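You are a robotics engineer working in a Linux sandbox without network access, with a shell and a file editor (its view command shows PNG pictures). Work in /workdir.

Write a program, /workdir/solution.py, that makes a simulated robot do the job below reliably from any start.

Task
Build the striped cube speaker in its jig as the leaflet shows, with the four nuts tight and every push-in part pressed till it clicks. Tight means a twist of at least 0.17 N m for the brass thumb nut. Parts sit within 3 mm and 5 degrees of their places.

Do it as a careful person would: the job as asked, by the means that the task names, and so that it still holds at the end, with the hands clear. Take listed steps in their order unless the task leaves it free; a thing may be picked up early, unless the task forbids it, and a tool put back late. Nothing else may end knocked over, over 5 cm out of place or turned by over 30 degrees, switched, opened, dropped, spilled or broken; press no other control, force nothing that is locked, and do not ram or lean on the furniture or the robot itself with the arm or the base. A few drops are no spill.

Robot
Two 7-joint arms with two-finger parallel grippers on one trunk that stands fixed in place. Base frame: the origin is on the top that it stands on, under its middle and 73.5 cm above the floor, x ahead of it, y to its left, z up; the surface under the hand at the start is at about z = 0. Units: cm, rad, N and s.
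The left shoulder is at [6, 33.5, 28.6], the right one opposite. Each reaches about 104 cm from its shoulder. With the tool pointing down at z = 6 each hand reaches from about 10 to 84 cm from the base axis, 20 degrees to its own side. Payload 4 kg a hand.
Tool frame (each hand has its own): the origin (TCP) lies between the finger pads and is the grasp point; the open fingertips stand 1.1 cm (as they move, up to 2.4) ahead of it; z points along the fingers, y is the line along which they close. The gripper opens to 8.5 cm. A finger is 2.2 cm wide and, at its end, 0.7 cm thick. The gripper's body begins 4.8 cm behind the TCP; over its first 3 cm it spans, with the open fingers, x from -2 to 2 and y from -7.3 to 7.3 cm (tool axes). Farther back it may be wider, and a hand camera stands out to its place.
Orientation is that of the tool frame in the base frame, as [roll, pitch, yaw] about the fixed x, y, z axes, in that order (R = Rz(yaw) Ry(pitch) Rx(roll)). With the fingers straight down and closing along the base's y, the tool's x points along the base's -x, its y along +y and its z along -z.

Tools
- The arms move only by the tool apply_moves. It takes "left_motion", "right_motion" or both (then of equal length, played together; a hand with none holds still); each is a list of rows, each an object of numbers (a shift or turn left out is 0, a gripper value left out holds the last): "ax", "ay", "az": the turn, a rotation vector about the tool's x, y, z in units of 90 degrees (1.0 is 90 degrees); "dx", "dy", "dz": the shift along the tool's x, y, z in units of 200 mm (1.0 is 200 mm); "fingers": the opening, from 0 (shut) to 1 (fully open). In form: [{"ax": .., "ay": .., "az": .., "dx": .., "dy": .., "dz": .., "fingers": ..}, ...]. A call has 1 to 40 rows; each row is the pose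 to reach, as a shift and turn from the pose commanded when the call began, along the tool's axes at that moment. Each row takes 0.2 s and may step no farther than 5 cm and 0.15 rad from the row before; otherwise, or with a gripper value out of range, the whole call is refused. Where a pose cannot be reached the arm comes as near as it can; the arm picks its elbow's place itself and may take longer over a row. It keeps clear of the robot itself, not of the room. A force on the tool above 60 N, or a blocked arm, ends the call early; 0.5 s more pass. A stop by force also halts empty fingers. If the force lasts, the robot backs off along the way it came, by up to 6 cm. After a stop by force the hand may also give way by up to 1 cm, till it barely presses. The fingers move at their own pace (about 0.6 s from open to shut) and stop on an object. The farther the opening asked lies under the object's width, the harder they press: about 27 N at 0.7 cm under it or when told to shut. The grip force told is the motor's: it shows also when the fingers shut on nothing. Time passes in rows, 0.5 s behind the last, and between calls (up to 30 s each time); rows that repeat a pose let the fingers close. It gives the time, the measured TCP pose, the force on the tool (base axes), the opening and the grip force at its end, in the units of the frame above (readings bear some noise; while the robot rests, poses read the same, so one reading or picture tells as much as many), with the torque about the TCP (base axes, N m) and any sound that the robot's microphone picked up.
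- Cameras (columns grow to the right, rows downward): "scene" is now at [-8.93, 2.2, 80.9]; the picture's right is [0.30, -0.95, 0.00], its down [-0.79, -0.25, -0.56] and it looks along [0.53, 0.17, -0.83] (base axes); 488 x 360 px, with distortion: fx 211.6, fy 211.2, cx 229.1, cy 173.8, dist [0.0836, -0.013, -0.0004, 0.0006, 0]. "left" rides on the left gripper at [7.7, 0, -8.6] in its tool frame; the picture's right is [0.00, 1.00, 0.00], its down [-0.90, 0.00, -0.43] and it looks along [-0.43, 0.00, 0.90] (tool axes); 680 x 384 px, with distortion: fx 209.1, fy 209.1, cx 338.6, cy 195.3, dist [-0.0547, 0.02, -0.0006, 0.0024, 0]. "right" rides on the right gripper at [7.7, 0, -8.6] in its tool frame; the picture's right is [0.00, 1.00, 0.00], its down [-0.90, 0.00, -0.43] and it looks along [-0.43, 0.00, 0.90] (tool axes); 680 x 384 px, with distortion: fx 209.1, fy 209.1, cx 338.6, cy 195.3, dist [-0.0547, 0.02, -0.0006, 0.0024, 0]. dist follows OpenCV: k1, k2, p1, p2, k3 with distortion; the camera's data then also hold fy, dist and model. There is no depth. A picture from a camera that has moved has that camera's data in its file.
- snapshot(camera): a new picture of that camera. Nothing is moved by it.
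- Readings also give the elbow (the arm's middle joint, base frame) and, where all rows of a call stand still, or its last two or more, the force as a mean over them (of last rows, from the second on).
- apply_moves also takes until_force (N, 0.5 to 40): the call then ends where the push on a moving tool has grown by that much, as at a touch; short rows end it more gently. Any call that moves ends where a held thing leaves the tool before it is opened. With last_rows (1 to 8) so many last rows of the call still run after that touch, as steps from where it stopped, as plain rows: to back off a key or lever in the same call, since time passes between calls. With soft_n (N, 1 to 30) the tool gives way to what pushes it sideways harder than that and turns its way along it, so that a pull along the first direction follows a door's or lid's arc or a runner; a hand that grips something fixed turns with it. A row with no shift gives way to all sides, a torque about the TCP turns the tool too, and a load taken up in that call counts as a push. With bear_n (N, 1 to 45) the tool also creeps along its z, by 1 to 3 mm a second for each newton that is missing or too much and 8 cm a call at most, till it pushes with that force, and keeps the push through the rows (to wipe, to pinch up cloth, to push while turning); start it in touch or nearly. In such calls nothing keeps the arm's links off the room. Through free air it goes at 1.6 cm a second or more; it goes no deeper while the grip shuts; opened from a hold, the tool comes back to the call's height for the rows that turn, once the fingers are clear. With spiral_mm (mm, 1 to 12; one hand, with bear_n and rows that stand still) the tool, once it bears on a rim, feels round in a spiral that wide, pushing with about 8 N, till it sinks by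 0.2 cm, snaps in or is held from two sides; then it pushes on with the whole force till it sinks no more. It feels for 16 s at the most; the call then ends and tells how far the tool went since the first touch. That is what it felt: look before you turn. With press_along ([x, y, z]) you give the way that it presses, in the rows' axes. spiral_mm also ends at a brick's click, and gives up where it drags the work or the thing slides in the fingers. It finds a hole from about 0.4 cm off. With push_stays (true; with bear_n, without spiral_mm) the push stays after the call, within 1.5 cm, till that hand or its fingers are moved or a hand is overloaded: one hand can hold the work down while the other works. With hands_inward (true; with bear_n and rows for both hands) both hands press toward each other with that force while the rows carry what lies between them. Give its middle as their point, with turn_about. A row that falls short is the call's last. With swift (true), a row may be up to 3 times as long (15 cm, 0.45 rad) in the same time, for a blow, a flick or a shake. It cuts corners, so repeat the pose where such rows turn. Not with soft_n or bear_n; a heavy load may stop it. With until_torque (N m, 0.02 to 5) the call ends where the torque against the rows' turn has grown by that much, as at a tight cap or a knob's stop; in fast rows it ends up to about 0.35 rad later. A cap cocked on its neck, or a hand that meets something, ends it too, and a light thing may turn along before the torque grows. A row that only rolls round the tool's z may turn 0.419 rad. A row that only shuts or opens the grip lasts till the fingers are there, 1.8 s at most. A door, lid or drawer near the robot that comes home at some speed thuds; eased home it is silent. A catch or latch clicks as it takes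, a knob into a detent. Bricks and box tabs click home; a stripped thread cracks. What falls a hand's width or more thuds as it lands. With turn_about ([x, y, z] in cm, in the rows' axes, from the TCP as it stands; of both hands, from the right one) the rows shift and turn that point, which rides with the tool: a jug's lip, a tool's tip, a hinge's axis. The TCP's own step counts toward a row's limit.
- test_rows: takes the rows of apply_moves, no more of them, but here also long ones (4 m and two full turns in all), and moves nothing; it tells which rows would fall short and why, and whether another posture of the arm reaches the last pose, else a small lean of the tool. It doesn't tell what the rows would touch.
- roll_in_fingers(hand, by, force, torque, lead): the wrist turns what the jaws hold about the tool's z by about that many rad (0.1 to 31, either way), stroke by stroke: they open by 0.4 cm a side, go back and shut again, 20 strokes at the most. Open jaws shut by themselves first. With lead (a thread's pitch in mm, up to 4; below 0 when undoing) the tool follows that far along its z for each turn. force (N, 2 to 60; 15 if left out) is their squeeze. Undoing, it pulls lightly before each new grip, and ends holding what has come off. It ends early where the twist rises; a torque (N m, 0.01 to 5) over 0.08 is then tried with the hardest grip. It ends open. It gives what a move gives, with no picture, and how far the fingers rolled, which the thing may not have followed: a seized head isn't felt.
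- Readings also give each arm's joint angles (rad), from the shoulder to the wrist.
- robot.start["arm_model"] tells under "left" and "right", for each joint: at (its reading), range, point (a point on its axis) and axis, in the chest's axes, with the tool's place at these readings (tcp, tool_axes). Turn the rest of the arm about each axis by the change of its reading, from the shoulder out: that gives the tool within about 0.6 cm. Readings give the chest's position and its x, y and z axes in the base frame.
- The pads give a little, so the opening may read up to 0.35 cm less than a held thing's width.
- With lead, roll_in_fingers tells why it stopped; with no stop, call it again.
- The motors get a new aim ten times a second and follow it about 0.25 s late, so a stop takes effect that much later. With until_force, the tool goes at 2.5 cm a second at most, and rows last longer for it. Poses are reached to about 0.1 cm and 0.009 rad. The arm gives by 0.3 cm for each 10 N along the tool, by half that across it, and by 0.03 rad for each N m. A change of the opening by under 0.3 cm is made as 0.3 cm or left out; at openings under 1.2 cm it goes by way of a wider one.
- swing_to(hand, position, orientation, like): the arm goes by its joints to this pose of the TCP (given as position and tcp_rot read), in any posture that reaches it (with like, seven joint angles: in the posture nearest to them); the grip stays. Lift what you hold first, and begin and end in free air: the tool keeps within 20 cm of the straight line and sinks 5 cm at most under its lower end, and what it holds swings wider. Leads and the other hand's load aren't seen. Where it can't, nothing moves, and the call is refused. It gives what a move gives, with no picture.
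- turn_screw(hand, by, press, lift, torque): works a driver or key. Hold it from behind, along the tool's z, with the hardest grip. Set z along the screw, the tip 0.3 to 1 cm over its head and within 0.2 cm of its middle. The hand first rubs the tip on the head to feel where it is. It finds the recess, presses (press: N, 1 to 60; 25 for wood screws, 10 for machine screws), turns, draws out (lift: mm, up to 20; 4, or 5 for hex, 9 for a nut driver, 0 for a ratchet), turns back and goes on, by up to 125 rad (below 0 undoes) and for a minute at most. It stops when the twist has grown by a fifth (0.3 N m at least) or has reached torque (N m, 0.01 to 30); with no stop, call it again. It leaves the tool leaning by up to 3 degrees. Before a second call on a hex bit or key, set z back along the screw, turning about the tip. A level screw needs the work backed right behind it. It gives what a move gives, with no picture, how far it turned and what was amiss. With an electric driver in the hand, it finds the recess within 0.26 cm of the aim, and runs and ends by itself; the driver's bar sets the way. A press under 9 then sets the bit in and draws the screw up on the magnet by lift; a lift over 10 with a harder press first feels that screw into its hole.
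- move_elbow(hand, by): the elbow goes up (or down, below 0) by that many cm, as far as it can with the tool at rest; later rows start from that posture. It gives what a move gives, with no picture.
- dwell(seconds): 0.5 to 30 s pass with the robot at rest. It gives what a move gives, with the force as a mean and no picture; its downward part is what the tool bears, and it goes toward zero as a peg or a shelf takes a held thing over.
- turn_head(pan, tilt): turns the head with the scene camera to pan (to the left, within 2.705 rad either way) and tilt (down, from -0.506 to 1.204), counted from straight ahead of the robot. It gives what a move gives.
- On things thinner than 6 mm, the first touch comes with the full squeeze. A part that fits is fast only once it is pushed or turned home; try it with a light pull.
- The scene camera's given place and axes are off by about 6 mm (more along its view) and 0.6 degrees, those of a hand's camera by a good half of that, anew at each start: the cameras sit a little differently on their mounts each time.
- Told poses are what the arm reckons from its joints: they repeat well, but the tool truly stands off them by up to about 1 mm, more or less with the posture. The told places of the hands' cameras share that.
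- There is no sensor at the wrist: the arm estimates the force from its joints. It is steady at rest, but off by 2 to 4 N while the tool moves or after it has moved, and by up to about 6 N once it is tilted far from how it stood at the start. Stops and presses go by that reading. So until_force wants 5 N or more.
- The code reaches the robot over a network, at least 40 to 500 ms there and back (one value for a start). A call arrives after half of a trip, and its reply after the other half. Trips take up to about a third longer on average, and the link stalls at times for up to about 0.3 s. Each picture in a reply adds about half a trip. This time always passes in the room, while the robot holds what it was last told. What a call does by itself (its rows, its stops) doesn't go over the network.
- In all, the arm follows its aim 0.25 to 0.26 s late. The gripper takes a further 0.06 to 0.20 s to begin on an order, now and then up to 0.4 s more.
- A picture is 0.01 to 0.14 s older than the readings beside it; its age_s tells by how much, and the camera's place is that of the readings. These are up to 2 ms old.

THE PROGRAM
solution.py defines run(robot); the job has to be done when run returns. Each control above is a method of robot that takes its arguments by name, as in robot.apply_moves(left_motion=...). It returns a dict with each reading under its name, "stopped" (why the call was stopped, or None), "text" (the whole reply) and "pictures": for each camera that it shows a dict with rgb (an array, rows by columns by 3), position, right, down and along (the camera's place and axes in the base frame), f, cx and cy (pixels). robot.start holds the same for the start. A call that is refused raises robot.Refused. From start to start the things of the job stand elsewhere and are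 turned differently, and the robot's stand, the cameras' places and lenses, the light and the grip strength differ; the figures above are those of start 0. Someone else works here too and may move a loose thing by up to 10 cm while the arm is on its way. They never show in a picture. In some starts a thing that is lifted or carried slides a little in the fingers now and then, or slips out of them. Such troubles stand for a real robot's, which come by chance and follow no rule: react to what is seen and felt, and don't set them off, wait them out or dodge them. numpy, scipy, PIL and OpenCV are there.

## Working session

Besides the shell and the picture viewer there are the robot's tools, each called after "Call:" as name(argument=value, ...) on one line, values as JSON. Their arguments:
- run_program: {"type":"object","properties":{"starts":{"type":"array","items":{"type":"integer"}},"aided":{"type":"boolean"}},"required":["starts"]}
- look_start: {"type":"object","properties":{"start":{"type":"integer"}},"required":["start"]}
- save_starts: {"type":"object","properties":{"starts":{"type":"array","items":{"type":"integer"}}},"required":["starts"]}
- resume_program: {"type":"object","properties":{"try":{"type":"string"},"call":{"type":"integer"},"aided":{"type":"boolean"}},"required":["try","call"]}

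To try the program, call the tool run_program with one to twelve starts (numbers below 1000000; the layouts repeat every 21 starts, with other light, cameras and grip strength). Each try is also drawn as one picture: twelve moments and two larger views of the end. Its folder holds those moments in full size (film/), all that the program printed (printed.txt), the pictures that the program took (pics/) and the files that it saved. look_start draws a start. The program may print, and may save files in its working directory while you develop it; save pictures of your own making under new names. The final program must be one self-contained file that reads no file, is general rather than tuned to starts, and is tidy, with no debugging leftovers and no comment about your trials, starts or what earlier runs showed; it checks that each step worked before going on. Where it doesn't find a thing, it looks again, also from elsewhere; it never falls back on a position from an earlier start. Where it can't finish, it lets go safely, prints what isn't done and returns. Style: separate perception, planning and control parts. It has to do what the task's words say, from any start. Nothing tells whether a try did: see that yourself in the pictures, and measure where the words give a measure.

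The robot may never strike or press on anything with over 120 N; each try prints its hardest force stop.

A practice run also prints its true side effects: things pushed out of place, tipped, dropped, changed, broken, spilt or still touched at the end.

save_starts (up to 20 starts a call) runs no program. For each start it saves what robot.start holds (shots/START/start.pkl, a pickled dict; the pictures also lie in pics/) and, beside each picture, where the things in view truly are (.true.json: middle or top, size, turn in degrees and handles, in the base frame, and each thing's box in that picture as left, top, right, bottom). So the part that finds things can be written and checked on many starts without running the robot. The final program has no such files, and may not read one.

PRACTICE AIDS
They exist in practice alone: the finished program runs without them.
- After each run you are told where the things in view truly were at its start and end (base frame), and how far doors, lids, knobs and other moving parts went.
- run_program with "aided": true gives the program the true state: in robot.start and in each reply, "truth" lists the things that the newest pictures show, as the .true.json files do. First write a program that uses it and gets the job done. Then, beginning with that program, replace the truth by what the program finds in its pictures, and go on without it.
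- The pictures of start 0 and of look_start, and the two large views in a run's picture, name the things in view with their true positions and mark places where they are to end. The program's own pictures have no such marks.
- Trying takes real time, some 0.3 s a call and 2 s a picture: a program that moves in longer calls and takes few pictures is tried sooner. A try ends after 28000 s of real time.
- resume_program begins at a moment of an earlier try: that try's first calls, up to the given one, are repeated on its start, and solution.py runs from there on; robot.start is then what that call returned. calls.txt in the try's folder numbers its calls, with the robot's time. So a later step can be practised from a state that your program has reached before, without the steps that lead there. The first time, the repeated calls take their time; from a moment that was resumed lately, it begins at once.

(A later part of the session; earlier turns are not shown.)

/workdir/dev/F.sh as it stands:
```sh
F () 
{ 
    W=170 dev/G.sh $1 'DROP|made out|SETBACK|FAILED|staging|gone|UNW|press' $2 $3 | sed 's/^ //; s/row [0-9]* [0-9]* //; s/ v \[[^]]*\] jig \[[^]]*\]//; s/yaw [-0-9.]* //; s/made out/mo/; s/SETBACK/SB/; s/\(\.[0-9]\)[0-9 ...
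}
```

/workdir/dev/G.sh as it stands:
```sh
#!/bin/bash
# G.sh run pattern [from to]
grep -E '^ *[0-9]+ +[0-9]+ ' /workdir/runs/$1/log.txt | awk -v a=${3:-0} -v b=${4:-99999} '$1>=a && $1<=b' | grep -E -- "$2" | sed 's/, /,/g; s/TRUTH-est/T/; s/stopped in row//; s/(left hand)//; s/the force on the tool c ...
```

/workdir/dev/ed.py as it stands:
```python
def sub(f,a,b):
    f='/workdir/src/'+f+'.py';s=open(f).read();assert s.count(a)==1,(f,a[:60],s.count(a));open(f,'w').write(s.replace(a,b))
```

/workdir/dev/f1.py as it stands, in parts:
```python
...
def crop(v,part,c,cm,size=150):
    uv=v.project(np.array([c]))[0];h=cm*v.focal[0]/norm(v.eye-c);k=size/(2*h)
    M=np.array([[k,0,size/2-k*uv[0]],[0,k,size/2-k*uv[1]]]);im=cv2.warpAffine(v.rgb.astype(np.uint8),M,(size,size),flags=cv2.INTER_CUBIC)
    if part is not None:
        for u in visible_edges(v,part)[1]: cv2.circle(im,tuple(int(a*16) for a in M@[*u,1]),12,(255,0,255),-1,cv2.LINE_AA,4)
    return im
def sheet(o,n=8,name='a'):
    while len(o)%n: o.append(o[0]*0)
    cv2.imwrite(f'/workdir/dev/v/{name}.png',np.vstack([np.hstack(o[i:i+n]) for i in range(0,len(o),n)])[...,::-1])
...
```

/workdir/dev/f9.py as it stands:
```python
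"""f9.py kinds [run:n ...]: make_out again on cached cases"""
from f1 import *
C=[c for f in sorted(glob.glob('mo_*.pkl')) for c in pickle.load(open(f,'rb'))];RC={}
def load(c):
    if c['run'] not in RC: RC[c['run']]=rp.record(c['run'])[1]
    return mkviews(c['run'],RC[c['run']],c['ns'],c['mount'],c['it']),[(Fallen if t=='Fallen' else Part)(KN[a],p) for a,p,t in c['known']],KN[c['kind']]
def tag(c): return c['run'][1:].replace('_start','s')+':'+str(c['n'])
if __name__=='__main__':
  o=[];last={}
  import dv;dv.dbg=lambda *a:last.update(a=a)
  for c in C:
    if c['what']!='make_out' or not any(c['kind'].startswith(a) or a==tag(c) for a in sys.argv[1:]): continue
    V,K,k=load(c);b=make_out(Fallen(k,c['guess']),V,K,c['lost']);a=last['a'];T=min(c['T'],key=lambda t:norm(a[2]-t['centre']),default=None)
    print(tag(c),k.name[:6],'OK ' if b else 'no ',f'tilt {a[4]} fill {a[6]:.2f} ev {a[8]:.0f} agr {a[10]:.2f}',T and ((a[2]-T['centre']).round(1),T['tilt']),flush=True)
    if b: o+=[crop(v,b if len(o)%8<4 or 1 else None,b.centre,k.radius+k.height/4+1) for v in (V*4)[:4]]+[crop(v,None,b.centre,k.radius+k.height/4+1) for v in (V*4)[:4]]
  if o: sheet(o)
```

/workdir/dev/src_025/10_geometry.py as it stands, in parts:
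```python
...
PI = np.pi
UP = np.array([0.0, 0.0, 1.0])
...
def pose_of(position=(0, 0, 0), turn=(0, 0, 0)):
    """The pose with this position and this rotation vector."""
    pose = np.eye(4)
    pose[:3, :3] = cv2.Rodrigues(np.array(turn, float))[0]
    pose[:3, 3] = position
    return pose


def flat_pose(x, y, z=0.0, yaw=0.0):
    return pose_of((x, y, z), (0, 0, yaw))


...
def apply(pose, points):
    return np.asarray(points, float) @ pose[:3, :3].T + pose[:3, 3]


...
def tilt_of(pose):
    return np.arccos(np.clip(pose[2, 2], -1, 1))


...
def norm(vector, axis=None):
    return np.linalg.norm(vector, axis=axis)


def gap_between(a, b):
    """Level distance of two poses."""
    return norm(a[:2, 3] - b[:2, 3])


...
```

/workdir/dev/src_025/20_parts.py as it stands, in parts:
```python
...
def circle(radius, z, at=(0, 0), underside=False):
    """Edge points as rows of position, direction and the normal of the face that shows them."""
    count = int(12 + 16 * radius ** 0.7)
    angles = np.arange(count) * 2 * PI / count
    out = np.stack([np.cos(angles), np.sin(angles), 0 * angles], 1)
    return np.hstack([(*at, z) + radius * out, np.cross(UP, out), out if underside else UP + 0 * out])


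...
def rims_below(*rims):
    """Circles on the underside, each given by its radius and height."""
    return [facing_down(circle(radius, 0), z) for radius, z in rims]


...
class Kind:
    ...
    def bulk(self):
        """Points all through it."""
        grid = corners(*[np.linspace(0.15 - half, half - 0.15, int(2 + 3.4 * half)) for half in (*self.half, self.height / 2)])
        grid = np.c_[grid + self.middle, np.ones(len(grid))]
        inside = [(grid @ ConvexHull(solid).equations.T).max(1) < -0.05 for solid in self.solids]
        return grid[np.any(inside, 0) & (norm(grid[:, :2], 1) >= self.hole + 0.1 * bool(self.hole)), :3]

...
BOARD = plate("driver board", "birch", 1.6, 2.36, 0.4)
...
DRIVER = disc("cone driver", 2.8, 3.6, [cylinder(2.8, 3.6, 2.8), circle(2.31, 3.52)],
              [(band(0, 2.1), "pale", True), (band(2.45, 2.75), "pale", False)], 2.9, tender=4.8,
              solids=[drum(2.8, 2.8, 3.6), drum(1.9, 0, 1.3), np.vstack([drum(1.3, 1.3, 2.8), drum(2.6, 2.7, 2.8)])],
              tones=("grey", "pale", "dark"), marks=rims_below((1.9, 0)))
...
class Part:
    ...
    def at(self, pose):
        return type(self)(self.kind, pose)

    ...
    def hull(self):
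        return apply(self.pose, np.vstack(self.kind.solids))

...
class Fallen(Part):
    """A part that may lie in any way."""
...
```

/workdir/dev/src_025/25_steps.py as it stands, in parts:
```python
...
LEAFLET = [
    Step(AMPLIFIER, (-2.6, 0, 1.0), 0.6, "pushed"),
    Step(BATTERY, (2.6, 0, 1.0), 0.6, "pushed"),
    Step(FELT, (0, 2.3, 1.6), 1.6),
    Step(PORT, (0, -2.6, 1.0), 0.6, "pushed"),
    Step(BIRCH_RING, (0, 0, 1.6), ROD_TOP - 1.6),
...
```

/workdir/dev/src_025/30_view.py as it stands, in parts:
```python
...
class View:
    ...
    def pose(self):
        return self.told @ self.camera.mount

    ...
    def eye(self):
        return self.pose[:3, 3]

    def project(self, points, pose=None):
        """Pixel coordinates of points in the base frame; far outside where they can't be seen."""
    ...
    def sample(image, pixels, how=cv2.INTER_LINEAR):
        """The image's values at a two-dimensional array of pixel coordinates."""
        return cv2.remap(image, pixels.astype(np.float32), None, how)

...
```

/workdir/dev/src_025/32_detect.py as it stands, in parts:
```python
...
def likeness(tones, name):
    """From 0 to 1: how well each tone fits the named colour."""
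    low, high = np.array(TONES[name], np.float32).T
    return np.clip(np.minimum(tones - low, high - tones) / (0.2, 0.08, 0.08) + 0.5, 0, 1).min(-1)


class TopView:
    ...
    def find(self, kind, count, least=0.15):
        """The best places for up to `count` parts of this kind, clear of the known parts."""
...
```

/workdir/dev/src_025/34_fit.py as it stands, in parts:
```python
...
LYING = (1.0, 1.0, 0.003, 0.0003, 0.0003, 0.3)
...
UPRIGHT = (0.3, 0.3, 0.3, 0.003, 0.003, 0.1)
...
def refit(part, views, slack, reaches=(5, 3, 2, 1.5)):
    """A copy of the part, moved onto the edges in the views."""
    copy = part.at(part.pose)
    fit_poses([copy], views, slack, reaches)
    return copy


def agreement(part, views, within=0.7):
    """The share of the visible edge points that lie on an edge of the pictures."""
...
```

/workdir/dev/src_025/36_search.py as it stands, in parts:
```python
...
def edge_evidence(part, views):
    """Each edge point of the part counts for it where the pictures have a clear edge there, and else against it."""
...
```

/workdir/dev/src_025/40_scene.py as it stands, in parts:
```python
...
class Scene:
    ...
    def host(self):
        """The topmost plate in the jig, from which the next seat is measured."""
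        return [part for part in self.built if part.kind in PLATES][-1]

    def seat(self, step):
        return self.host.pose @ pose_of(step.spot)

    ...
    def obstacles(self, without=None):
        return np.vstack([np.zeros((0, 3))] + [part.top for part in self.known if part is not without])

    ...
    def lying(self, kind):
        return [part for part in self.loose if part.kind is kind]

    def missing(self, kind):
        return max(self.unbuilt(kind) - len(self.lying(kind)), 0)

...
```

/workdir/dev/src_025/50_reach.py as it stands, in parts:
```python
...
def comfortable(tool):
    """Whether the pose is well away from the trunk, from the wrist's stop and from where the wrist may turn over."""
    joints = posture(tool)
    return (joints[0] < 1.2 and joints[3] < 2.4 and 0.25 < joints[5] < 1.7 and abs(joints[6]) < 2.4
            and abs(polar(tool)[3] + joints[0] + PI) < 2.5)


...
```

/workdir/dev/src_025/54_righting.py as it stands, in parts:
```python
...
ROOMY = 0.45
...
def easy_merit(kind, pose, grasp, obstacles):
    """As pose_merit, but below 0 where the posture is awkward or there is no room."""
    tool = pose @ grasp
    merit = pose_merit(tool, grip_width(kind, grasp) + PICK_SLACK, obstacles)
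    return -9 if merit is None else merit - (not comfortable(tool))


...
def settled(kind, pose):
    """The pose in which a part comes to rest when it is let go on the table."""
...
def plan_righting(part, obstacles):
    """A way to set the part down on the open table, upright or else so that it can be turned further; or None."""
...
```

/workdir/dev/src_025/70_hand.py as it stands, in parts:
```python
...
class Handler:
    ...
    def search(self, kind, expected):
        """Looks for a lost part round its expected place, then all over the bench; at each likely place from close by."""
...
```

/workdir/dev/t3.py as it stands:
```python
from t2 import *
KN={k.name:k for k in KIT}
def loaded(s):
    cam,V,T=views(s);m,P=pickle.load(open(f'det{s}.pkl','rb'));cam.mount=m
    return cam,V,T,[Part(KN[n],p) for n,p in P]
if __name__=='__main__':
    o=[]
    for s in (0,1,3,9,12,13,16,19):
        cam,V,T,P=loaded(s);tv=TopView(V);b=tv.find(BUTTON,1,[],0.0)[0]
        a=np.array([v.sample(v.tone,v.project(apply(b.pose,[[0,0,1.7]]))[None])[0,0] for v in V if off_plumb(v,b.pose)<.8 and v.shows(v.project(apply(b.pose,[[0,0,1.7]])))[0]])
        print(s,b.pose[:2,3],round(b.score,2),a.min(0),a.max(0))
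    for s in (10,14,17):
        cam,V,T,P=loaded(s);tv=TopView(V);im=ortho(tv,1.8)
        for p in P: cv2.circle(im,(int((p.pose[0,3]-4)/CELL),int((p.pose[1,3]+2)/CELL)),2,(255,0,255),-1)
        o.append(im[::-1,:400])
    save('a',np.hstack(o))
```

```bash
cd /workdir; cat src/34_fit.py; sed -n 1,107p src/30_view.py
```

```text
# ======================================================================================
# Perception: exact poses, by fitting the parts' edges to the pictures.
# ======================================================================================

# How far a pose may be off beforehand: shifts along and turns about x, y, z.
LYING = (1.0, 1.0, 0.003, 0.0003, 0.0003, 0.3)
FREE = (0.5, 0.5, 0.5, 0.1, 0.1, 0.1)
TUMBLED = (0.5, 0.5, 0.5, 0.3, 0.3, 0.3)
UPRIGHT = (0.3, 0.3, 0.3, 0.003, 0.003, 0.1)
SLIDING = (0.01, 0.01, 0.4, 0.003, 0.003, 0.01)
FIXED = (1e-5,) * 6
LOOSE_MOUNT = (0.5, 0.5, 0.5, 0.01, 0.01, 0.01)


def visible_edges(view, part):
    """The edge points that face the camera: in space, in the picture, and their normals there."""
    pose = part.pose
    edges = part.edges(apply(inverse(pose), view.eye))
    points = apply(pose, edges[:, :3])
    pixels = view.project(points)
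    sight = view.eye - points
    keep = view.shows(pixels) & (np.sum(edges[:, 6:] @ pose[:3, :3].T * sight, 1) > 0.12 * norm(sight, 1))
    points, pixels = points[keep], pixels[keep]
    along = view.project(points + 0.01 * edges[keep, 3:6] @ pose[:3, :3].T) - pixels
    return points, pixels, along[:, ::-1] * (1, -1) / (norm(along, 1)[:, None] + 1e-12)


def edge_offsets(view, pixels, normals, reach):
    """How far along each normal the picture has an edge, in pixels; NaN where it has none."""
    steps = np.arange(-reach - 1, reach + 1.01, 0.5)
    profile = view.sample(view.rgb, pixels[:, None] + steps[:, None] * normals[:, None], cv2.INTER_CUBIC)
    slope, steps = norm(profile[:, 2:] - profile[:, :-2], 2), steps[2:-2]
    before, here, after = slope[:, :-2], slope[:, 1:-1], slope[:, 2:]
    merit = ((here >= after) & (here > before) & (here > 5)) * np.sqrt(here) * np.exp(-0.5 * (steps / reach) ** 2)
    pick = np.arange(len(pixels)), merit.argmax(1)
    bend = np.minimum(before[pick] - 2 * here[pick] + after[pick], -1e-6)
    return np.where(merit[pick] > 0, steps[pick[1]] + 0.25 * (before[pick] - after[pick]) / bend, np.nan)


def edge_equations(view, part, reach):
    """Weighted linear equations in a small move of the part (6) and of the camera mount (6)."""
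    points, pixels, normals = visible_edges(view, part)
    if len(points) < 6:
        return np.zeros((0, 12)), np.zeros(0)
    offsets = np.nan_to_num(edge_offsets(view, pixels, normals, reach), nan=99.0)
    gradient = np.stack([np.sum((view.project(points + 0.01 * axis) - pixels) * normals, 1) / 0.01
                         for axis in np.eye(3)], 1)
    columns = []
    for frame, sign in ((pose_of(part.pose[:3, 3]), 1), (view.pose, -1)):
        columns += [sign * gradient @ frame[:3, :3], sign * np.cross(points - frame[:3, 3], gradient) @ frame[:3, :3]]
    weights = (offsets < 99) / np.sqrt(1 + (offsets / (0.3 * reach)) ** 2) / 0.7
    return np.hstack(columns) * weights[:, None], offsets * weights


def fit_poses(parts, views, slack=LYING, reaches=(3, 2, 1.5, 1.5), mount_slack=FIXED):
    """Moves the parts, and the camera mount as far as it has slack, onto the edges in the views."""
    camera = views[0].camera
    stiffness = 1 / np.array([*slack] * len(parts) + [*mount_slack]) ** 2
    moved = np.zeros(len(stiffness))
    for reach in np.repeat(reaches, 2):
        normal, pull = np.diag(stiffness), -stiffness * moved
        for index, part in enumerate(parts):
            unknowns = np.r_[6 * index:6 * index + 6, -6:0]
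            for view in views:
                rows, offsets = edge_equations(view, part, reach)
                normal[np.ix_(unknowns, unknowns)] += rows.T @ rows
                pull[unknowns] += rows.T @ offsets
        step = np.linalg.solve(normal, pull)
        moved += step
        for part, move in zip(parts, step.reshape(-1, 6)):
            part.pose = pose_of(part.pose[:3, 3] + move[:3], move[3:]) @ shifted(part.pose, -part.pose[:3, 3])
        camera.mount = camera.mount @ pose_of(step[-6:-3], step[-3:])


def refit(part, views, slack, reaches=(5, 3, 2, 1.5)):
    """A copy of the part, moved onto the edges in the views."""
    copy = part.at(part.pose)
    fit_poses([copy], views, slack, reaches)
    return copy


def agreement(part, views, within=0.7):
    """The share of the visible edge points that lie on an edge of the pictures."""
    hits = []
    for view in views:
        _, pixels, normals = visible_edges(view, part)
        if len(pixels):
            hits += list(abs(edge_offsets(view, pixels, normals, 1.5)) < within)
    return np.sum(hits) / max(len(hits), 0.25 * len(part.kind.edges))


def settle_on_edges(part, views, span=0.72, step=0.12):
    """Tries all level shifts within the span and takes the one with most edge under the outline."""
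    shifts = corners(*[np.arange(-span, span + step / 2, step)] * 2, [0])
    merit = np.zeros(len(shifts))
    for view in views:
        points, _, normals = visible_edges(view, part)
        if len(points):
            pixels = view.project(points + shifts[:, None])
            slope = norm(view.sample(view.rgb, pixels + 0.6 * normals) - view.sample(view.rgb, pixels - 0.6 * normals), 2)
            merit += np.sum(slope / (slope + 25), 1)
    part.pose = shifted(part.pose, shifts[merit.argmax()])


def refine_lying(part, views, quarters=True):
    """Fits a part that lies level, and returns how well the pictures then agree with it.
    With `quarters` it is also open which side of a square part is which."""
    views = [view for view in views if off_plumb(view, part.pose) < 1.0]
    if not views:
        return 0.0
    turns = {PI: (0, -0.12, 0.12), 2 * PI: np.arange(4 if quarters else 1) * PI / 2}.get(part.kind.period, [0])
    options = [Part(part.kind, part.pose @ flat_pose(0, 0, 0, turn)) for turn in turns]
    for option in options:
        settle_on_edges(option, views)
        fit_poses([option], views)
        option.score = agreement(option, views)
    best = max(options, key=lambda option: option.score)
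    part.pose = best.pose
    return best.score


def off_plumb(view, pose):
    sight = view.eye - pose[:3, 3]
    return np.arctan2(norm(sight[:2]), sight[2])


def recognise(top_view, kind, count):
    """Up to `count` parts of this kind for which both the colours and the edges fit."""
    found = top_view.find(kind, count + 6)
    found = [part for rank, part in enumerate(found) if rank < count or part.score > 0.4 * found[count - 1].score]
    for part in found:
        edges = refine_lying(part, top_view.views)
        part.score *= edges * (edges > kind.clarity)
    return sorted((part for part in found if part.score > 0.1), key=lambda part: -part.score)[:count]
# ======================================================================================
# Perception: pictures of the hand camera.
# ======================================================================================

TABLE_X, TABLE_Y = (4.0, 116.0), (-2.0, 44.0)
UNSEEN = -1000.0


class Camera:
    """What all pictures share: where the camera is told to be on the hand, how it truly sits
    against that, and the table's colour."""

    def __init__(self):
        self.in_tool = CAMERA_IN_TOOL
        self.mount = np.eye(4)
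        self.table_colour = None


class View:
    """One picture with its camera pose and a mask of the pixels that the hand hides."""

    def __init__(self, camera, picture, reading, opening):
        self.camera, self.reading = camera, reading
        self.rgb = np.asarray(picture["rgb"], np.float32)
        self.focal = np.array([picture["f"], picture["fy"]])
        self.middle = np.array([picture["cx"], picture["cy"]])
        self.distortion = picture["dist"]
        axes = np.array([picture["right"], picture["down"], picture["along"]]).T
        self.told = pose_of(picture["position"], Rotation.from_matrix(axes).as_rotvec())
        self.opening = opening
        self.hidden = self._hand_mask()
        self.tone = self._tones()

    @property
    def pose(self):
        return self.told @ self.camera.mount

    @property
    def tool(self):
        """The tool's pose, finer than the arm's own reading of it."""
        return self.told @ inverse(self.camera.in_tool)

    @property
    def eye(self):
        return self.pose[:3, 3]

    def project(self, points, pose=None):
        """Pixel coordinates of points in the base frame; far outside where they can't be seen."""
        local = apply(inverse(self.pose if pose is None else pose), points)
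        depth = np.maximum(local[..., 2], 1e-3)
        x, y = local[..., 0] / depth, local[..., 1] / depth
        k1, k2, p1, p2, k3 = self.distortion
        r2 = np.minimum(x * x + y * y, 6.0)
        scale = 1 + r2 * (k1 + r2 * (k2 + r2 * k3))
        u = x * scale + 2 * p1 * x * y + p2 * (r2 + 2 * x * x)
        v = y * scale + 2 * p2 * x * y + p1 * (r2 + 2 * y * y)
        pixels = np.stack([u, v], -1) * self.focal + self.middle
        pixels[r2 >= 6.0] = UNSEEN
        return pixels

    def shows(self, pixels):
        """Whether these pixels lie in the picture and clear of the hand."""
        rows, columns = self.hidden.shape
        u, v = np.round(pixels[..., 0]).astype(int), np.round(pixels[..., 1]).astype(int)
        return ~self.hidden[np.clip(v, 0, rows - 1), np.clip(u, 0, columns - 1)]

    @staticmethod
    def sample(image, pixels, how=cv2.INTER_LINEAR):
        """The image's values at a two-dimensional array of pixel coordinates."""
        return cv2.remap(image, pixels.astype(np.float32), None, how)

    def silhouette(self, part):
        """A mask of the pixels that the part covers."""
        def outline(points):
            mask, pixels = np.zeros(self.hidden.shape, np.uint8), self.project(apply(part.pose, points))
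            pixels = pixels[pixels[:, 0] != UNSEEN]
            if len(pixels) > 2:
                cv2.fillConvexPoly(mask, cv2.convexHull(np.round(pixels).astype(np.int32)), 1)
            return mask
        kind = part.kind
        mask = outline(np.vstack([kind.outline, kind.outline + kind.height * UP]))
        if kind.hole:
            mask &= ~(outline(circle(kind.hole, 0)[:, :3]) & outline(circle(kind.hole, kind.height)[:, :3]))
        return mask

    def _hand_mask(self):
        mask = np.zeros(self.rgb.shape[:2], np.uint8)
        to_camera = inverse(self.camera.in_tool @ self.camera.mount)
        for hull in finger_hulls(self.opening):
            local = apply(to_camera, hull)
            pixels = local[:, :2] / local[:, 2:] * self.focal + self.middle
            cv2.fillConvexPoly(mask, cv2.convexHull(np.round(pixels).astype(np.int32)), 1)
        mask[-45:] = mask[:2] = mask[:, :2] = mask[:, -2:] = 1
        return cv2.dilate(mask, np.ones((5, 5), np.uint8)).astype(bool)

    def _tones(self):
        """Per pixel: lightness, redness and blueness as log ratios to the green table's."""
        logs = np.log(self.rgb + 10)
        grid = corners(np.arange(*TABLE_X, 0.7), np.arange(*TABLE_Y, 0.7), [0])
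        pixels = self.project(grid)
        pixels = pixels[self.shows(pixels)].astype(int)
        seen = logs[pixels[:, 1], pixels[:, 0]]
        green = seen[(seen[:, 1] > seen[:, 0] + 0.08) & (seen[:, 1] > seen[:, 2] - 0.03)]
        if len(green) > 150 or self.camera.table_colour is None:
            self.camera.table_colour = np.median(green, axis=0)
        r, g, b = np.moveaxis(logs - self.camera.table_colour, -1, 0)
        return np.stack([(r + g + b) / 3, r - g, b - g], -1).astype(np.float32)
```

```bash
cd /workdir/dev; cat f1.py | head -40; sed -n 1,45p ../src/32_detect.py; time python f8.py 026_start71 2>&1 | tail -2
```

```text
"""f1.py run [kinds]: make_out on the tip experiment's close views"""
from dv import *
import rp
KN={k.name:k for k in KIT}
def mkviews(run,rec,ns,mount,it):
    cam=Camera();cam.mount=mount;cam.in_tool=it;V=[];w=8.5
    for n,name,k,r in rec:
        if isinstance(r,str): continue
        w=r.get('left_opening',w) if name!='snapshot' else w
        if name=='snapshot' and n in ns: V.append(View(cam,rp.picture(run,n,r),np.eye(4),w))
    return V
def crop(v,part,c,cm,size=150):
    uv=v.project(np.array([c]))[0];h=cm*v.focal[0]/norm(v.eye-c);k=size/(2*h)
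    M=np.array([[k,0,size/2-k*uv[0]],[0,k,size/2-k*uv[1]]]);im=cv2.warpAffine(v.rgb.astype(np.uint8),M,(size,size),flags=cv2.INTER_CUBIC)
    if part is not None:
        for u in visible_edges(v,part)[1]: cv2.circle(im,tuple(int(a*16) for a in M@[*u,1]),12,(255,0,255),-1,cv2.LINE_AA,4)
    return im
def sheet(o,n=8,name='a'):
    while len(o)%n: o.append(o[0]*0)
    cv2.imwrite(f'/workdir/dev/v/{name}.png',np.vstack([np.hstack(o[i:i+n]) for i in range(0,len(o),n)])[...,::-1])
if __name__=='__main__':
  o=[]
  for run in sys.argv[1].split(','):
    rec=rp.record(run)[1]
    for n,name,pose,T,known,mount,it,cnt in pickle.load(open(f'/workdir/runs/{run}/tip.pkl','rb')):
        if sys.argv[2:] and not any(name.startswith(a) for a in sys.argv[2:]): continue
        V=mkviews(run,rec,[x[0] for x in rec if x[1]=='snapshot' and x[0]<=n][-cnt:],mount,it)
        K=[(Fallen if f else Part)(KN[a],p) for a,p,f in known];g=Fallen(KN[name],pose);t0=time.time()
        R=make_out(Fallen(g.kind,shifted(pose_of(g.centre,(1,2,.5))@pose_of(-g.kind.middle),(.3,.3,0))),V,K);b=R[0];ang=lambda a,b:np.degrees(np.arccos(np.clip(a.pose[:3,2]@b.pose[:3,2],-1,1)))
        r=next((q for q in R if (min(ang(q,b),180-ang(q,b)) if b.kind.reversible else ang(q,b))>25),None)
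        print(n,name[:7],f'tilt {np.degrees(tilt_of(b.pose)):.0f}/{T[0]["tilt"] if T else round(np.degrees(tilt_of(pose)))} ang {ang(b,g):.0f}',(b.centre-T[0]['centre']).round(1) if T else '',f'low {b.hull[:,2].min():.2f} sc {b.score:.0f}',r and f'rival {r.score:.0f} @{ang(r,b):.0f}',f'agr {agreement(b,V):.2f} {time.time()-t0:.0f}s',flush=True)
        o+=[crop(v,b,b.centre,b.kind.radius+b.kind.height/4+.6) for v in (V+V)[:4]]
  sheet(o)
# ======================================================================================
# Perception: finding parts by the colours of their top faces, seen from above.
# ======================================================================================

CELL = 0.2
NEAREST_Y, FARTHEST_X = 3.5, 110.0  # beyond them lie the leaflets' feet and the table's far edge
ANY = (-9, 9)
TONES = {  # ranges of lightness, redness and blueness
    "table": ((-1.2, 0.7), (-0.3, 0.11), (-0.3, 0.14)),
    "birch": ((0.15, 9), (0.1, 0.62), (-0.6, 0.1)),
    "walnut": ((-1.4, 0.2), (0.31, 0.85), (-0.6, 0.12)),
    "brass": (ANY, (0.15, 0.68), (-9, -0.28)),
    "orange": (ANY, (0.62, 9), (-9, -0.1)),
    "red": (ANY, (0.9, 9), (-0.15, 9)),
    "blue": (ANY, (-9, 0.15), (0.24, 9)),
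    "green": (ANY, (-9, -0.4), ANY),
    "pale green": ((0.05, 9), (-9, -0.12), ANY),
    "dark": ((-9, -0.7), (-0.1, 0.4), (-0.1, 0.4)),
    "grey": (ANY, (0.11, 0.36), (-0.02, 0.35)),
    "pale": ((0.25, 9), (0.05, 0.38), (-0.04, 0.3)),
}


def likeness(tones, name):
    """From 0 to 1: how well each tone fits the named colour."""
    low, high = np.array(TONES[name], np.float32).T
    return np.clip(np.minimum(tones - low, high - tones) / (0.2, 0.08, 0.08) + 0.5, 0, 1).min(-1)


class TopView:
    """The views laid over one another on level planes, so that top faces come out sharp."""

    def __init__(self, views, xs=TABLE_X, ys=TABLE_Y):
        self.views = views
        self.x, self.y = np.meshgrid(np.arange(*xs, CELL), np.arange(*ys, CELL))
        self.layers, self.maps = {}, {}
        self.open = [np.uint8(~view.hidden) for view in views]
        self.taken = []

    def set_aside(self, part):
        """Leaves out of account all that a known part covers."""
        self.taken.append(part)
        self.maps.clear()
        for view, mask in zip(self.views, self.open):
            mask &= ~view.silhouette(part)
026_start71 55 899
real	3m37.246s
user	3m35.854s
sys	0m2.419s
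```

```bash
cd /workdir/dev; cat dv.py; cat > g5.py <<'E'
from f9 import *
import dv
c=[c for c in C if c['what']=='make_out' and tag(c)=='26s71:535'][0]
V,K,k=load(c);print(c['T'])
best=None
for yaw in np.arange(0,2*PI,PI/12):
    p=Fallen(k,pose_of(c['T'][0]['centre'])@flat_pose(0,0,0,yaw)@pose_of(turn=(0,np.radians(73),0))@pose_of(-k.middle))
    q=refit(p,V,LYING);s=edge_evidence(q,V)
    if best is None or s>best[0]: best=s,q
q=best[1];print(best[0],q.centre,agreement(q,V),q.hull[:,2].min())
pickle.dump(q.pose,open('drv.pkl','wb'))
sheet([crop(v,p,q.centre,4,300) for p in (q,None) for v in V],4)
E
python g5.py
```

```text
import glob,pickle,sys,time
for f in sorted(glob.glob('/workdir/src/*.py')): exec(compile(open(f).read(),f,'exec'))
np.set_printoptions(suppress=True,linewidth=200,precision=2)
def sv(s): return pickle.load(open(glob.glob(f'/workdir/runs/01[23]_start{s}/sv.pkl')[0],'rb'))
def views(s):
    S=sv(s);cam=Camera();T={}
    for v in S:
        for t in v['truth']: T[(t['name'],tuple(t['centre']))]=t
    V=[View(cam,v['pic'],None,v['w']) for v in S[:10]]
    for v in V: v.reading=v.tool
    return cam,V,list(T.values())
def save(n,im,k=1):
    im=np.clip(im,0,255).astype(np.uint8)
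    if k!=1: im=cv2.resize(im,None,fx=k,fy=k,interpolation=cv2.INTER_CUBIC)
    cv2.imwrite(f'/workdir/dev/v/{n}.png',im[...,::-1] if im.ndim==3 else im)
def dbg(*a): pass
def truth_of(p): return ""
[{'name': 'white cone driver', 'centre': [60.4, 25.3, 2.3], 'size': [5.6, 5.6, 3.6], 'yaw': 180.0, 'tilt': 73, 'foot_top_z': [-1.8, 6.5]}]
155.13953542408993 [60.33 25.26  2.3 ] 0.7311320754716981 -0.08172148220683062
```

View /workdir/dev/v/a.png

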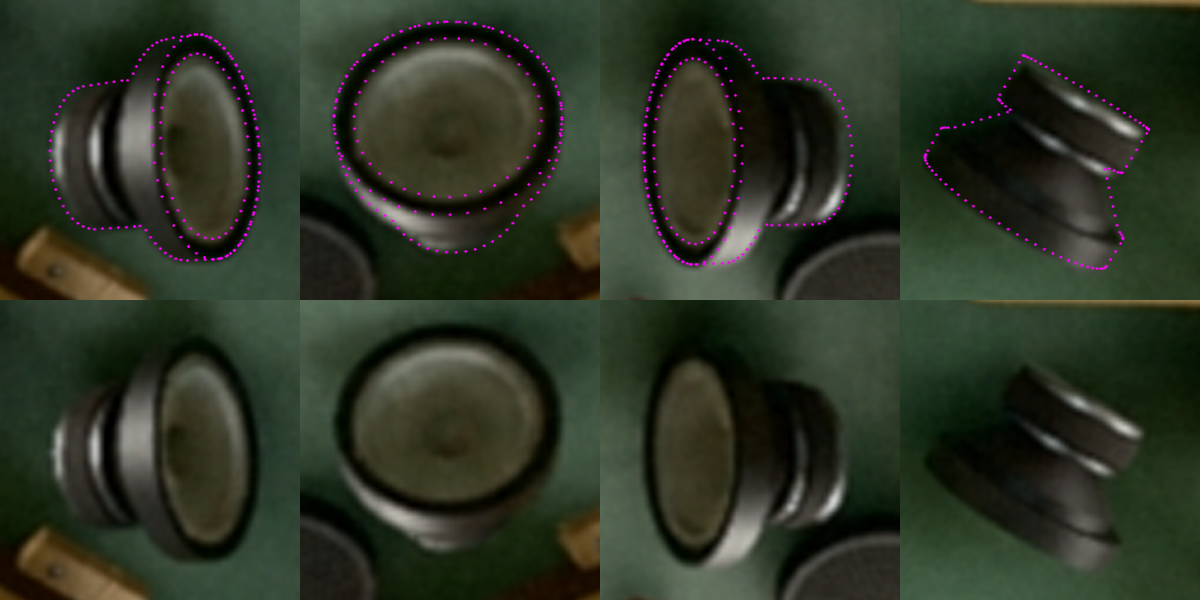

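```bash
cd /workdir/dev; cat > g6.py <<'E'
from f9 import *
q=pickle.load(open('drv.pkl','rb'))
for t in ('26s71:535','26s71:515'):
  c=[c for c in C if c['what']=='make_out' and tag(c)==t][0]
  V,K,k=load(c)
  for v in V:
    for nm,pts in (('cone',np.vstack([circle(r,3.3) for r in (.5,1,1.5,1.9)])[:,:3]),('body',k.bulk[::7])):
        px=v.project(apply(q,pts))[None];tn=v.sample(v.tone,px)[0]
        print(nm,np.percentile(tn,[10,50,90],axis=0).T.round(2).tolist(),np.max([likeness(tn,x) for x in k.tones],0).mean().round(2))
c=[c for c in C if c['what']=='make_out' and tag(c)=='26s71:490'][0]
V,K,k=load(c);host=[p for p in K if p.kind is BOARD][0];st=[s for s in LEAFLET if s.kind is DRIVER][0];seat=host.pose@pose_of(st.spot)
p=refit(Fallen(k,seat),V,UPRIGHT);print(p.centre,edge_evidence(p,V),agreement(p,V),c['lost'][:3,3],seat[:3,3])
E
python g6.py
```

```text
cone [[-0.56, -0.28, 0.11], [0.19, 0.23, 0.26], [-0.26, -0.13, 0.07]] 0.28
body [[-0.69, -0.31, 0.56], [0.18, 0.23, 0.26], [-0.17, 0.05, 0.2]] 0.66
cone [[-0.51, -0.27, 0.17], [0.22, 0.26, 0.28], [-0.26, -0.16, 0.05]] 0.22
body [[-1.0, -0.36, 0.05], [0.22, 0.26, 0.31], [-0.35, -0.16, 0.03]] 0.18
cone [[-0.46, -0.26, -0.1], [0.28, 0.31, 0.33], [-0.23, -0.13, -0.04]] 0.06
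body [[-1.49, -0.81, -0.08], [0.23, 0.29, 0.37], [-0.44, -0.09, 0.16]] 0.32
cone [[-1.49, -0.95, -0.32], [0.14, 0.25, 0.33], [-0.1, 0.1, 0.19]] 0.86
body [[-1.66, -0.93, -0.02], [0.11, 0.3, 0.38], [-0.22, 0.05, 0.19]] 0.66
cone [[-0.43, -0.27, 0.14], [0.21, 0.24, 0.27], [-0.14, -0.07, 0.09]] 0.34
body [[-0.8, -0.25, 0.4], [0.2, 0.24, 0.29], [-0.11, 0.08, 0.2]] 0.73
cone [[-0.47, -0.23, 0.21], [0.23, 0.28, 0.3], [-0.25, -0.15, 0.07]] 0.22
body [[-0.82, -0.32, 0.21], [0.22, 0.27, 0.3], [-0.27, -0.16, 0.07]] 0.24
cone [[-0.85, -0.29, -0.11], [0.28, 0.31, 0.34], [-0.23, -0.15, -0.02]] 0.09
body [[-1.54, -0.95, -0.01], [0.08, 0.29, 0.34], [-0.33, -0.09, 0.17]] 0.44
cone [[-1.72, -1.07, -0.04], [0.15, 0.3, 0.36], [-0.19, 0.05, 0.18]] 0.72
body [[-1.76, -0.97, 0.03], [0.09, 0.31, 0.38], [-0.27, -0.03, 0.17]] 0.52
[56.86 11.96  9.81] 294.45060959304413 0.913767019667171 [56.84 11.89 11.77] [56.85 11.86  8.01]
```

```bash
cd /workdir/dev; cat > e1.py <<'E'
from ed import sub
sub('32_detect','''    "dark": ((-9, -0.7), (-0.1, 0.4), (-0.1, 0.4)),
''','''    "dark": ((-9, -0.7), (-0.1, 0.4), (-0.1, 0.4)),
    "dun": ((-9, 0.2), (0.15, 0.38), (-0.4, 0.1)),
''')
sub('20_parts','''tones=("grey", "pale", "dark"), marks=rims_below((1.9, 0)))''','''tones=("grey", "pale", "dark", "dun"), marks=rims_below((1.9, 0)), slant=0.31)''')
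sub('20_parts','''    further edges that tell their faces apart.  tones: its colours from all sides."""''','''    further edges that tell their faces apart.  tones: its colours from all sides.  slant: the slope of
    its axis when it lies on its side."""''')
sub('20_parts','''    tones: tuple = ()
''','''    tones: tuple = ()
    slant: float = 0.0
''')
sub('54_righting','''        side = up * (1, 1, 0) if not kind.period else up * np.eye(3)[(abs(up[:2]) / kind.half).argmax()]
''','''        side = up * (1, 1, 0) if not kind.period else up * np.eye(3)[(abs(up[:2]) / kind.half).argmax()]
        side = side + kind.slant * norm(side) * UP
''')
sub('54_righting','''    for spot in spots:
        for yaw in np.arange(0, 2 * PI, PI / 2 if kind.hole else PI / 6):
            goal = flat_pose(*spot, 0, yaw) @ lying
            merit = easy_merit(kind, goal, grasp, obstacles) if comfortable(goal @ grasp) else 0
            if merit > ROOMY:
''','''    taken = KDTree(obstacles[:, :2])
    for spot in spots:
        for yaw in np.arange(0, 2 * PI, PI / 2 if kind.hole else PI / 6):
            goal = flat_pose(*spot, 0, yaw) @ lying
            merit = easy_merit(kind, goal, grasp, obstacles) if comfortable(goal @ grasp) else 0
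            if merit > ROOMY and taken.query(apply(goal, kind.bulk)[:, :2], distance_upper_bound=1)[0].min() > 0.8:
''')
sub('80_job','''    def find(self, kind):
        """The loose part of this kind that was lost or set down last, or else one that lies well within reach."""
        scene = self.scene
        if scene.missing(kind) and (self.lost_at is not None or not scene.lying(kind)):
            self.search(kind, scene.host.pose if self.lost_at is None else self.lost_at)
''','''    def find(self, kind, seat):
        """The loose part of this kind that was lost or set down last, or else one that lies well within reach."""
        scene = self.scene
        if scene.missing(kind) and (self.lost_at is not None or not scene.lying(kind)):
            self.search(kind, seat if self.lost_at is None or gap_between(self.lost_at, seat) < 2 else self.lost_at)
''')
sub('80_job','''        scene = self.scene
        for _ in range(6):
            part, seat = self.find(step.kind), scene.seat(step)
''','''        scene, seat = self.scene, self.scene.seat(step)
        for _ in range(6):
            part = self.find(step.kind, seat)
''')
E
python e1.py; time python f9.py cone 2>&1 | cut -c1-120
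```

```text
22s44:355 cone d OK  tilt 0 fill 0.75 ev 222 agr 0.86 (array([ 0.1,  0.1, -0. ]), 0)
22s48:438 cone d OK  tilt 0 fill 0.75 ev 174 agr 0.79 (array([ 0. , -0.1,  0. ]), 0)
26s71:490 cone d OK  tilt 180 fill 0.67 ev 70 agr 0.61 (array([-0. , -0. ,  2.8]), 0)
26s71:515 cone d OK  tilt 73 fill 0.63 ev 187 agr 0.76 (array([-0.1, -0. ,  0.1]), 73)
26s71:525 cone d no  tilt 101 fill 0.15 ev -40 agr 0.38 (array([1.6, 2.8, 0.9]), 73)
26s71:535 cone d OK  tilt 73 fill 0.65 ev 179 agr 0.78 (array([-0.1, -0. ,  0.1]), 73)
26s71:571 cone d no  tilt 179 fill 0.10 ev -37 agr 0.25 (array([  3.5, -21.1,   7.5]), 73)
26s71:580 cone d no  tilt 97 fill 0.30 ev -24 agr 0.36 (array([-12. , -22. ,   8.3]), 73)
26s71:589 cone d no  tilt 180 fill 0.24 ev -6 agr 0.40 (array([ -9.8, -21.5,  -0.5]), 73)
26s71:598 cone d no  tilt 101 fill 0.16 ev -22 agr 0.29 (array([1.6, 2.9, 0.7]), 73)
26s71:612 cone d no  tilt 101 fill 0.14 ev -44 agr 0.37 (array([1.6, 2.7, 0.9]), 73)
26s71:621 cone d no  tilt 101 fill 0.14 ev -30 agr 0.38 (array([1.5, 2.7, 0.8]), 73)
26s71:632 cone d OK  tilt 73 fill 0.67 ev 185 agr 0.81 (array([-0.1, -0. ,  0.1]), 73)
26s71:669 cone d no  tilt 60 fill 0.09 ev -29 agr 0.28 (array([  2.5, -21.2,   8.6]), 73)
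26s71:679 cone d no  tilt 73 fill 0.27 ev -17 agr 0.40 (array([ -8.8, -21. ,   0.1]), 73)
26s71:688 cone d no  tilt 93 fill 0.32 ev -21 agr 0.35 (array([-11.9, -21.9,   7.9]), 73)
26s71:704 cone d no  tilt 101 fill 0.15 ev -42 agr 0.37 (array([1.6, 2.7, 0.8]), 73)
26s71:716 cone d OK  tilt 73 fill 0.61 ev 161 agr 0.74 (array([-0. , -0. ,  0.1]), 73)
26s71:728 cone d OK  tilt 73 fill 0.65 ev 188 agr 0.81 (array([-0.1, -0. ,  0.1]), 73)
26s71:767 cone d no  tilt 101 fill 0.18 ev -52 agr 0.34 (array([1.6, 2.6, 0.8]), 73)
26s71:778 cone d no  tilt 87 fill 0.17 ev -15 agr 0.38 (array([-12.9, -21.5,  12.7]), 73)
26s71:787 cone d no  tilt 79 fill 0.30 ev -24 agr 0.37 (array([-12.2, -21.9,   6.9]), 73)
26s71:798 cone d no  tilt 101 fill 0.17 ev -31 agr 0.30 (array([1.6, 2.7, 0.7]), 73)
26s71:812 cone d no  tilt 101 fill 0.15 ev -39 agr 0.36 (array([1.6, 2.7, 0.9]), 73)
26s71:821 cone d no  tilt 101 fill 0.14 ev -31 agr 0.30 (array([1.5, 2.8, 0.8]), 73)
26s71:832 cone d OK  tilt 73 fill 0.66 ev 171 agr 0.79 (array([-0. , -0. ,  0.1]), 73)
26s71:869 cone d no  tilt 177 fill 0.10 ev -30 agr 0.29 (array([  3.5, -21.9,   7.4]), 73)
26s71:879 cone d no  tilt 95 fill 0.25 ev -24 agr 0.35 (array([-11.5, -21.7,   8.2]), 73)
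26s71:889 cone d no  tilt 73 fill 0.20 ev -6 agr 0.42 (array([ -9.9, -21.2,   0.1]), 73)
26s71:898 cone d no  tilt 101 fill 0.17 ev -11 agr 0.35 (array([1.6, 3. , 0.6]), 73)
real	1m52.556s
user	1m52.031s
sys	0m0.987s
```

```bash
cd /workdir/dev; cat > g7.py <<'E'
from f9 import *
c=[c for c in C if c['what']=='make_out' and tag(c)=='26s71:535'][0]
V,K,k=load(c);q=pickle.load(open('drv.pkl','rb'));ob=np.vstack([p.top for p in K])
for yaw in np.arange(0,2*PI,PI/4):
    f=Fallen(k,q);cn=f.centre;f=f.at(pose_of(cn)@flat_pose(0,0,0,yaw)@pose_of(-cn)@q);t0=time.time();o=[]
    for i in range(3):
        r=plan_righting(f,ob)
        if not r: o.append(None);break
        o.append((r.goal[:3,3].round(1).tolist(),round(np.degrees(tilt_of(r.goal))),round(r.merit,2)))
        f=Fallen(k,settled(k,r.goal))
        if tilt_of(f.pose)<.01: break
    print(round(yaw,2),o,round(time.time()-t0,1))
E
python g7.py; cat p3.py | head -30
```

```text
0.0 [([85.0, 32.0, 0.0], 0, np.float64(0.67))] 0.3
0.79 [([72.0, 33.0, 0.0], 0, np.float64(0.72))] 0.1
1.57 [([29.0, 25.0, 0.0], 0, np.float64(0.65))] 0.2
2.36 [([27.4, 28.0, 0.4], 11, np.float64(0.61))] 0.2
3.14 [([27.4, 28.0, 0.4], 11, np.float64(0.61))] 0.2
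3.93 [([29.7, 25.0, 0.7], 23, np.float64(0.66))] 0.2
4.71 [([72.0, 32.6, 0.4], 11, np.float64(0.56))] 0.2
5.5 [([72.0, 33.0, 0.0], 0, np.float64(0.56))] 0.1
"""righting planner on random toppled poses: p3.py seed n"""
from t3 import *
def gap(a,b):
    t=a.top;u=b.top;return norm(t[::2,None,:2]-u[None,::2,:2],-1).min() if gap_between(a.pose,b.pose)<14 else 9
def trial(seed):
    rng=np.random.default_rng(seed);s=seed%20
    m,P=pickle.load(open(f'det{s}.pkl','rb'));P=[Part(KN[n],p) for n,p in P];S=Scene();S.built=P[:1];S.loose=P[1:]
    i=rng.choice([0,1,2,3,9,11,12,15,16,18,19])
    for st in LEAFLET[:i]:
        p=S.lying(st.kind)[0];S.forget(p);p.pose=S.seat(st);S.add_built(p)
    st=LEAFLET[i];p=S.lying(st.kind)[0];S.forget(p);k=p.kind
    up=rng.choice([PI/2,PI/2,PI]) if k is not GRILLE else PI
    for _ in range(300):
        a=rng.uniform();xy=a*p.pose[:2,3]+(1-a)*S.host.pose[:2,3]+rng.normal(0,3,2)
        q=Fallen(k,on_table(k,flat_pose(*xy,0,rng.uniform(-PI,PI))@pose_of(turn=(0,up,0))))
        if q.top[:,1].min()>2 and q.top[:,1].max()<38.5 and all(gap(q,x)>.35 for x in S.built+S.loose) and gap_between(q.pose,S.host.pose)>8: break
    o=[];ok=False;g0=min(gap(q,x) for x in S.built+S.loose);xy=q.pose[:2,3].round(0)
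    for n in range(4):
        t0=time.time();t=plan_righting(q,S.obstacles());dt=time.time()-t0
        if not t: o.append(f'NONE {dt:.0f}s');break
        turns,tilt=way_of_lying(k,t.goal[2,:3]);lean=lambda T:np.degrees(np.arccos(-T[2,2]))
        o.append(f'[{lean(q.pose@t.grasp):.0f}>{lean(t.goal@t.grasp):.0f} t{turns} r{tilt:.2f} d{apply(t.goal,np.vstack(k.solids))[:,2].min():.1f} w{grip_width(k,t.grasp):.1f} {dt:.0f}s]')
        q=Fallen(k,settled(k,t.goal))
        if not turns: ok=True;break
    print(seed,k.name[:8],f'{up:.1f}',xy,f'gap {g0:.1f}',*o,flush=True);return ok
a,n=map(int,sys.argv[1:3]);print('ok',sum(trial(k) for k in range(a,a+n)),'of',n)
```

```bash
cd /workdir; cat dev/e_drop2.py; cat build.sh; for r in 70 72 75; do echo == $r; source dev/F.sh; F 026_start$r | grep -E "DROP|SB" | cut -c1-70 | sed 's/ at \[/[/' | tr '\n' ';' ; echo; done; grep -l CRASH runs/026*/log.txt
```

```text
# dev: lets go of parts early on their way, as real slips do; nuts are only started
ATTEMPTS = 5
_drop = {'rng': None, 'left': 0}
_travel, _carry_out, _prepare = Handler.travel, Builder.carry_out, Builder.prepare
def _state(kind, near):
    T = [t for t in _LOG['truth'] if t['name'] == _NM.get(kind.name, kind.name)]
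    T.sort(key=lambda t: norm(np.array(t['centre'][:2]) - near[:2, 3]))
    return [(t['centre'], 'tilt', t['tilt']) for t in T[:1]]
def travel(self, goal, opening=None, **k):
    if not (_drop['left'] and self.held) or (goal[2, 3] < 5 and _drop['rng'].random() < 0.6): return _travel(self, goal, opening, **k)
    outline = self.held.kind.outline[::3]
    load = apply(inverse(self.grasp), np.vstack([outline, outline + self.held.kind.height * UP]))
    poses = [p for way in route(self.arm.pose, goal, self.arm.opening, self.scene.obstacles(), load) for p in sample_way(way)] + [goal] * 4
    hi = min(len(poses) - 3, 17)
    lo = next((i for i, p in enumerate(poses[:hi]) if (p @ inverse(self.grasp))[2, 3] > 2.6), max(hi // 2, 1))
    k = int(_drop['rng'].integers(max(min(lo, hi - 1), 1), max(hi, 2))); _drop['left'] -= 1
    start = self.arm.pose
    rows = [row_for(inverse(start) @ p, self.held_width + 1.2 if i >= k - 1 else None) for i, p in enumerate(poses[:k + 3])]
    self.arm.call('apply_moves', left_motion=rows)
    self.arm.set_fingers(0)
    at = poses[k] @ inverse(self.grasp)
    dbg('DROP', self.held.kind.name, 'at', at[:3, 3].round(1), 'v', round(float(norm((poses[k + 1] - poses[k])[:3, 3] * 5))))
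    self.check_hold()
Handler.travel = travel
def tighten(self, nut, free_strokes):
    if free_strokes: self.arm.set_fingers(NUT_OPENING); self.arm.draw_back(1.6)
    return True
Handler.tighten = tighten
def carry_out(self, step):
    _drop['left'] = int(_drop['rng'].random() < (0.3 if step.kind is NUT else 0.6))
    _carry_out(self, step)
Builder.carry_out = carry_out
def prepare(self):
    _drop['rng'] = np.random.default_rng(int(np.sum(self.robot.start['pictures']['scene']['rgb'][::7, ::7].astype(int))))
    _prepare(self)
Builder.prepare = prepare
#!/bin/bash
# build.sh [final|extra.py]
cd /workdir
python - "$@" <<'PY'
import glob,sys
s='\n\n'.join(open(f).read() for f in sorted(glob.glob('src/*.py')))
if sys.argv[1:]==['final']: s=''.join(l for l in s.splitlines(True) if not l.rstrip().endswith('#dbg'))
else: s+=''.join('\n\n'+open(f).read() for f in sys.argv[1:])+'\n\n'+open('dev/hooks.py').read()
compile(s,'solution.py','exec');open('solution.py','w').write(s);print(len(s.splitlines()),'lines')
PY
== 70
39 DROP amplifier[38.6,22.5,6.7] v 9;92 DROP battery[59.7,12.1,14.4] v 6;132 SB the fingers didn't close on it ;185 DROP port tube[47.6,19.5,8.4] v 20;229 DROP birch ring[72.7,11.0,15.2] v 16;316 DROP birch ring[62.8,14.3,15.3] v 16;383 DROP walnut ring[80.0,14.0,1.2] v 0;414 DROP driver board[40.1,11.0,15.2] v 6;459 DROP cone driver[63.3,23.7,14.6] v 6;482 SB a move ended 0.1 cm short; 3 : the held thing left the tool;612 DROP thumb nut[49.0,25.3,15.2] v 4;678 DROP knob[34.0,27.5,1.2] v 0;722 DROP knob[30.0,17.0,1.2] v 0;777 DROP tweeter[50.6,11.5,15.8] v 18;930 DROP grille[51.2,24.1,10.8] v 18;
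== 72
39 DROP amplifier[54.4,12.0,6.6] v 15;142 DROP battery[58.7,12.8,14.4] v 5;254 DROP felt damper[28.6,24.0,4.5] v 15;309 DROP port tube[57.0,9.5,3.8] v 7;324 SB no way to grip it was found ;337 SB no way to grip it was found ;350 SB no way to grip it was found ;445 DROP birch ring[57.0,12.1,13.7] v 0;473 DROP walnut ring[73.1,20.4,10.7] v 16;497 SB a move ended 12.8 cm short; 8 : the held thing left the tool;620 DROP driver board[42.7,11.0,15.2] v 14;683 DROP front plate[39.8,10.4,15.2] v 13;730 DROP thumb nut[47.4,26.5,4.0] v 11;794 DROP thumb nut[41.8,21.2,7.0] v 19;852 DROP thumb nut[42.3,23.3,7.0] v 19;898 DROP button[56.1,22.3,15.1] v 20;1045 DROP knob[49.8,25.5,15.1] v 17;
== 75
39 DROP amplifier[46.5,17.1,14.4] v 21;206 DROP felt damper[57.0,14.3,12.9] v 18;262 DROP birch ring[72.6,14.2,8.5] v 11;317 DROP walnut ring[70.9,24.6,5.6] v 8;403 DROP walnut ring[56.9,12.1,13.7] v 0;449 DROP cone driver[57.0,12.1,13.1] v 8;562 DROP front plate[23.3,10.5,4.0] v 18;641 DROP thumb nut[45.6,23.6,15.2] v 10;720 DROP button[57.2,28.5,7.0] v 19;774 DROP knob[52.4,12.2,13.6] v 0;853 DROP knob[41.9,24.2,6.9] v 19;916 DROP tweeter[48.8,9.7,15.8] v 19;989 DROP grille[52.5,26.7,14.3] v 7;
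```

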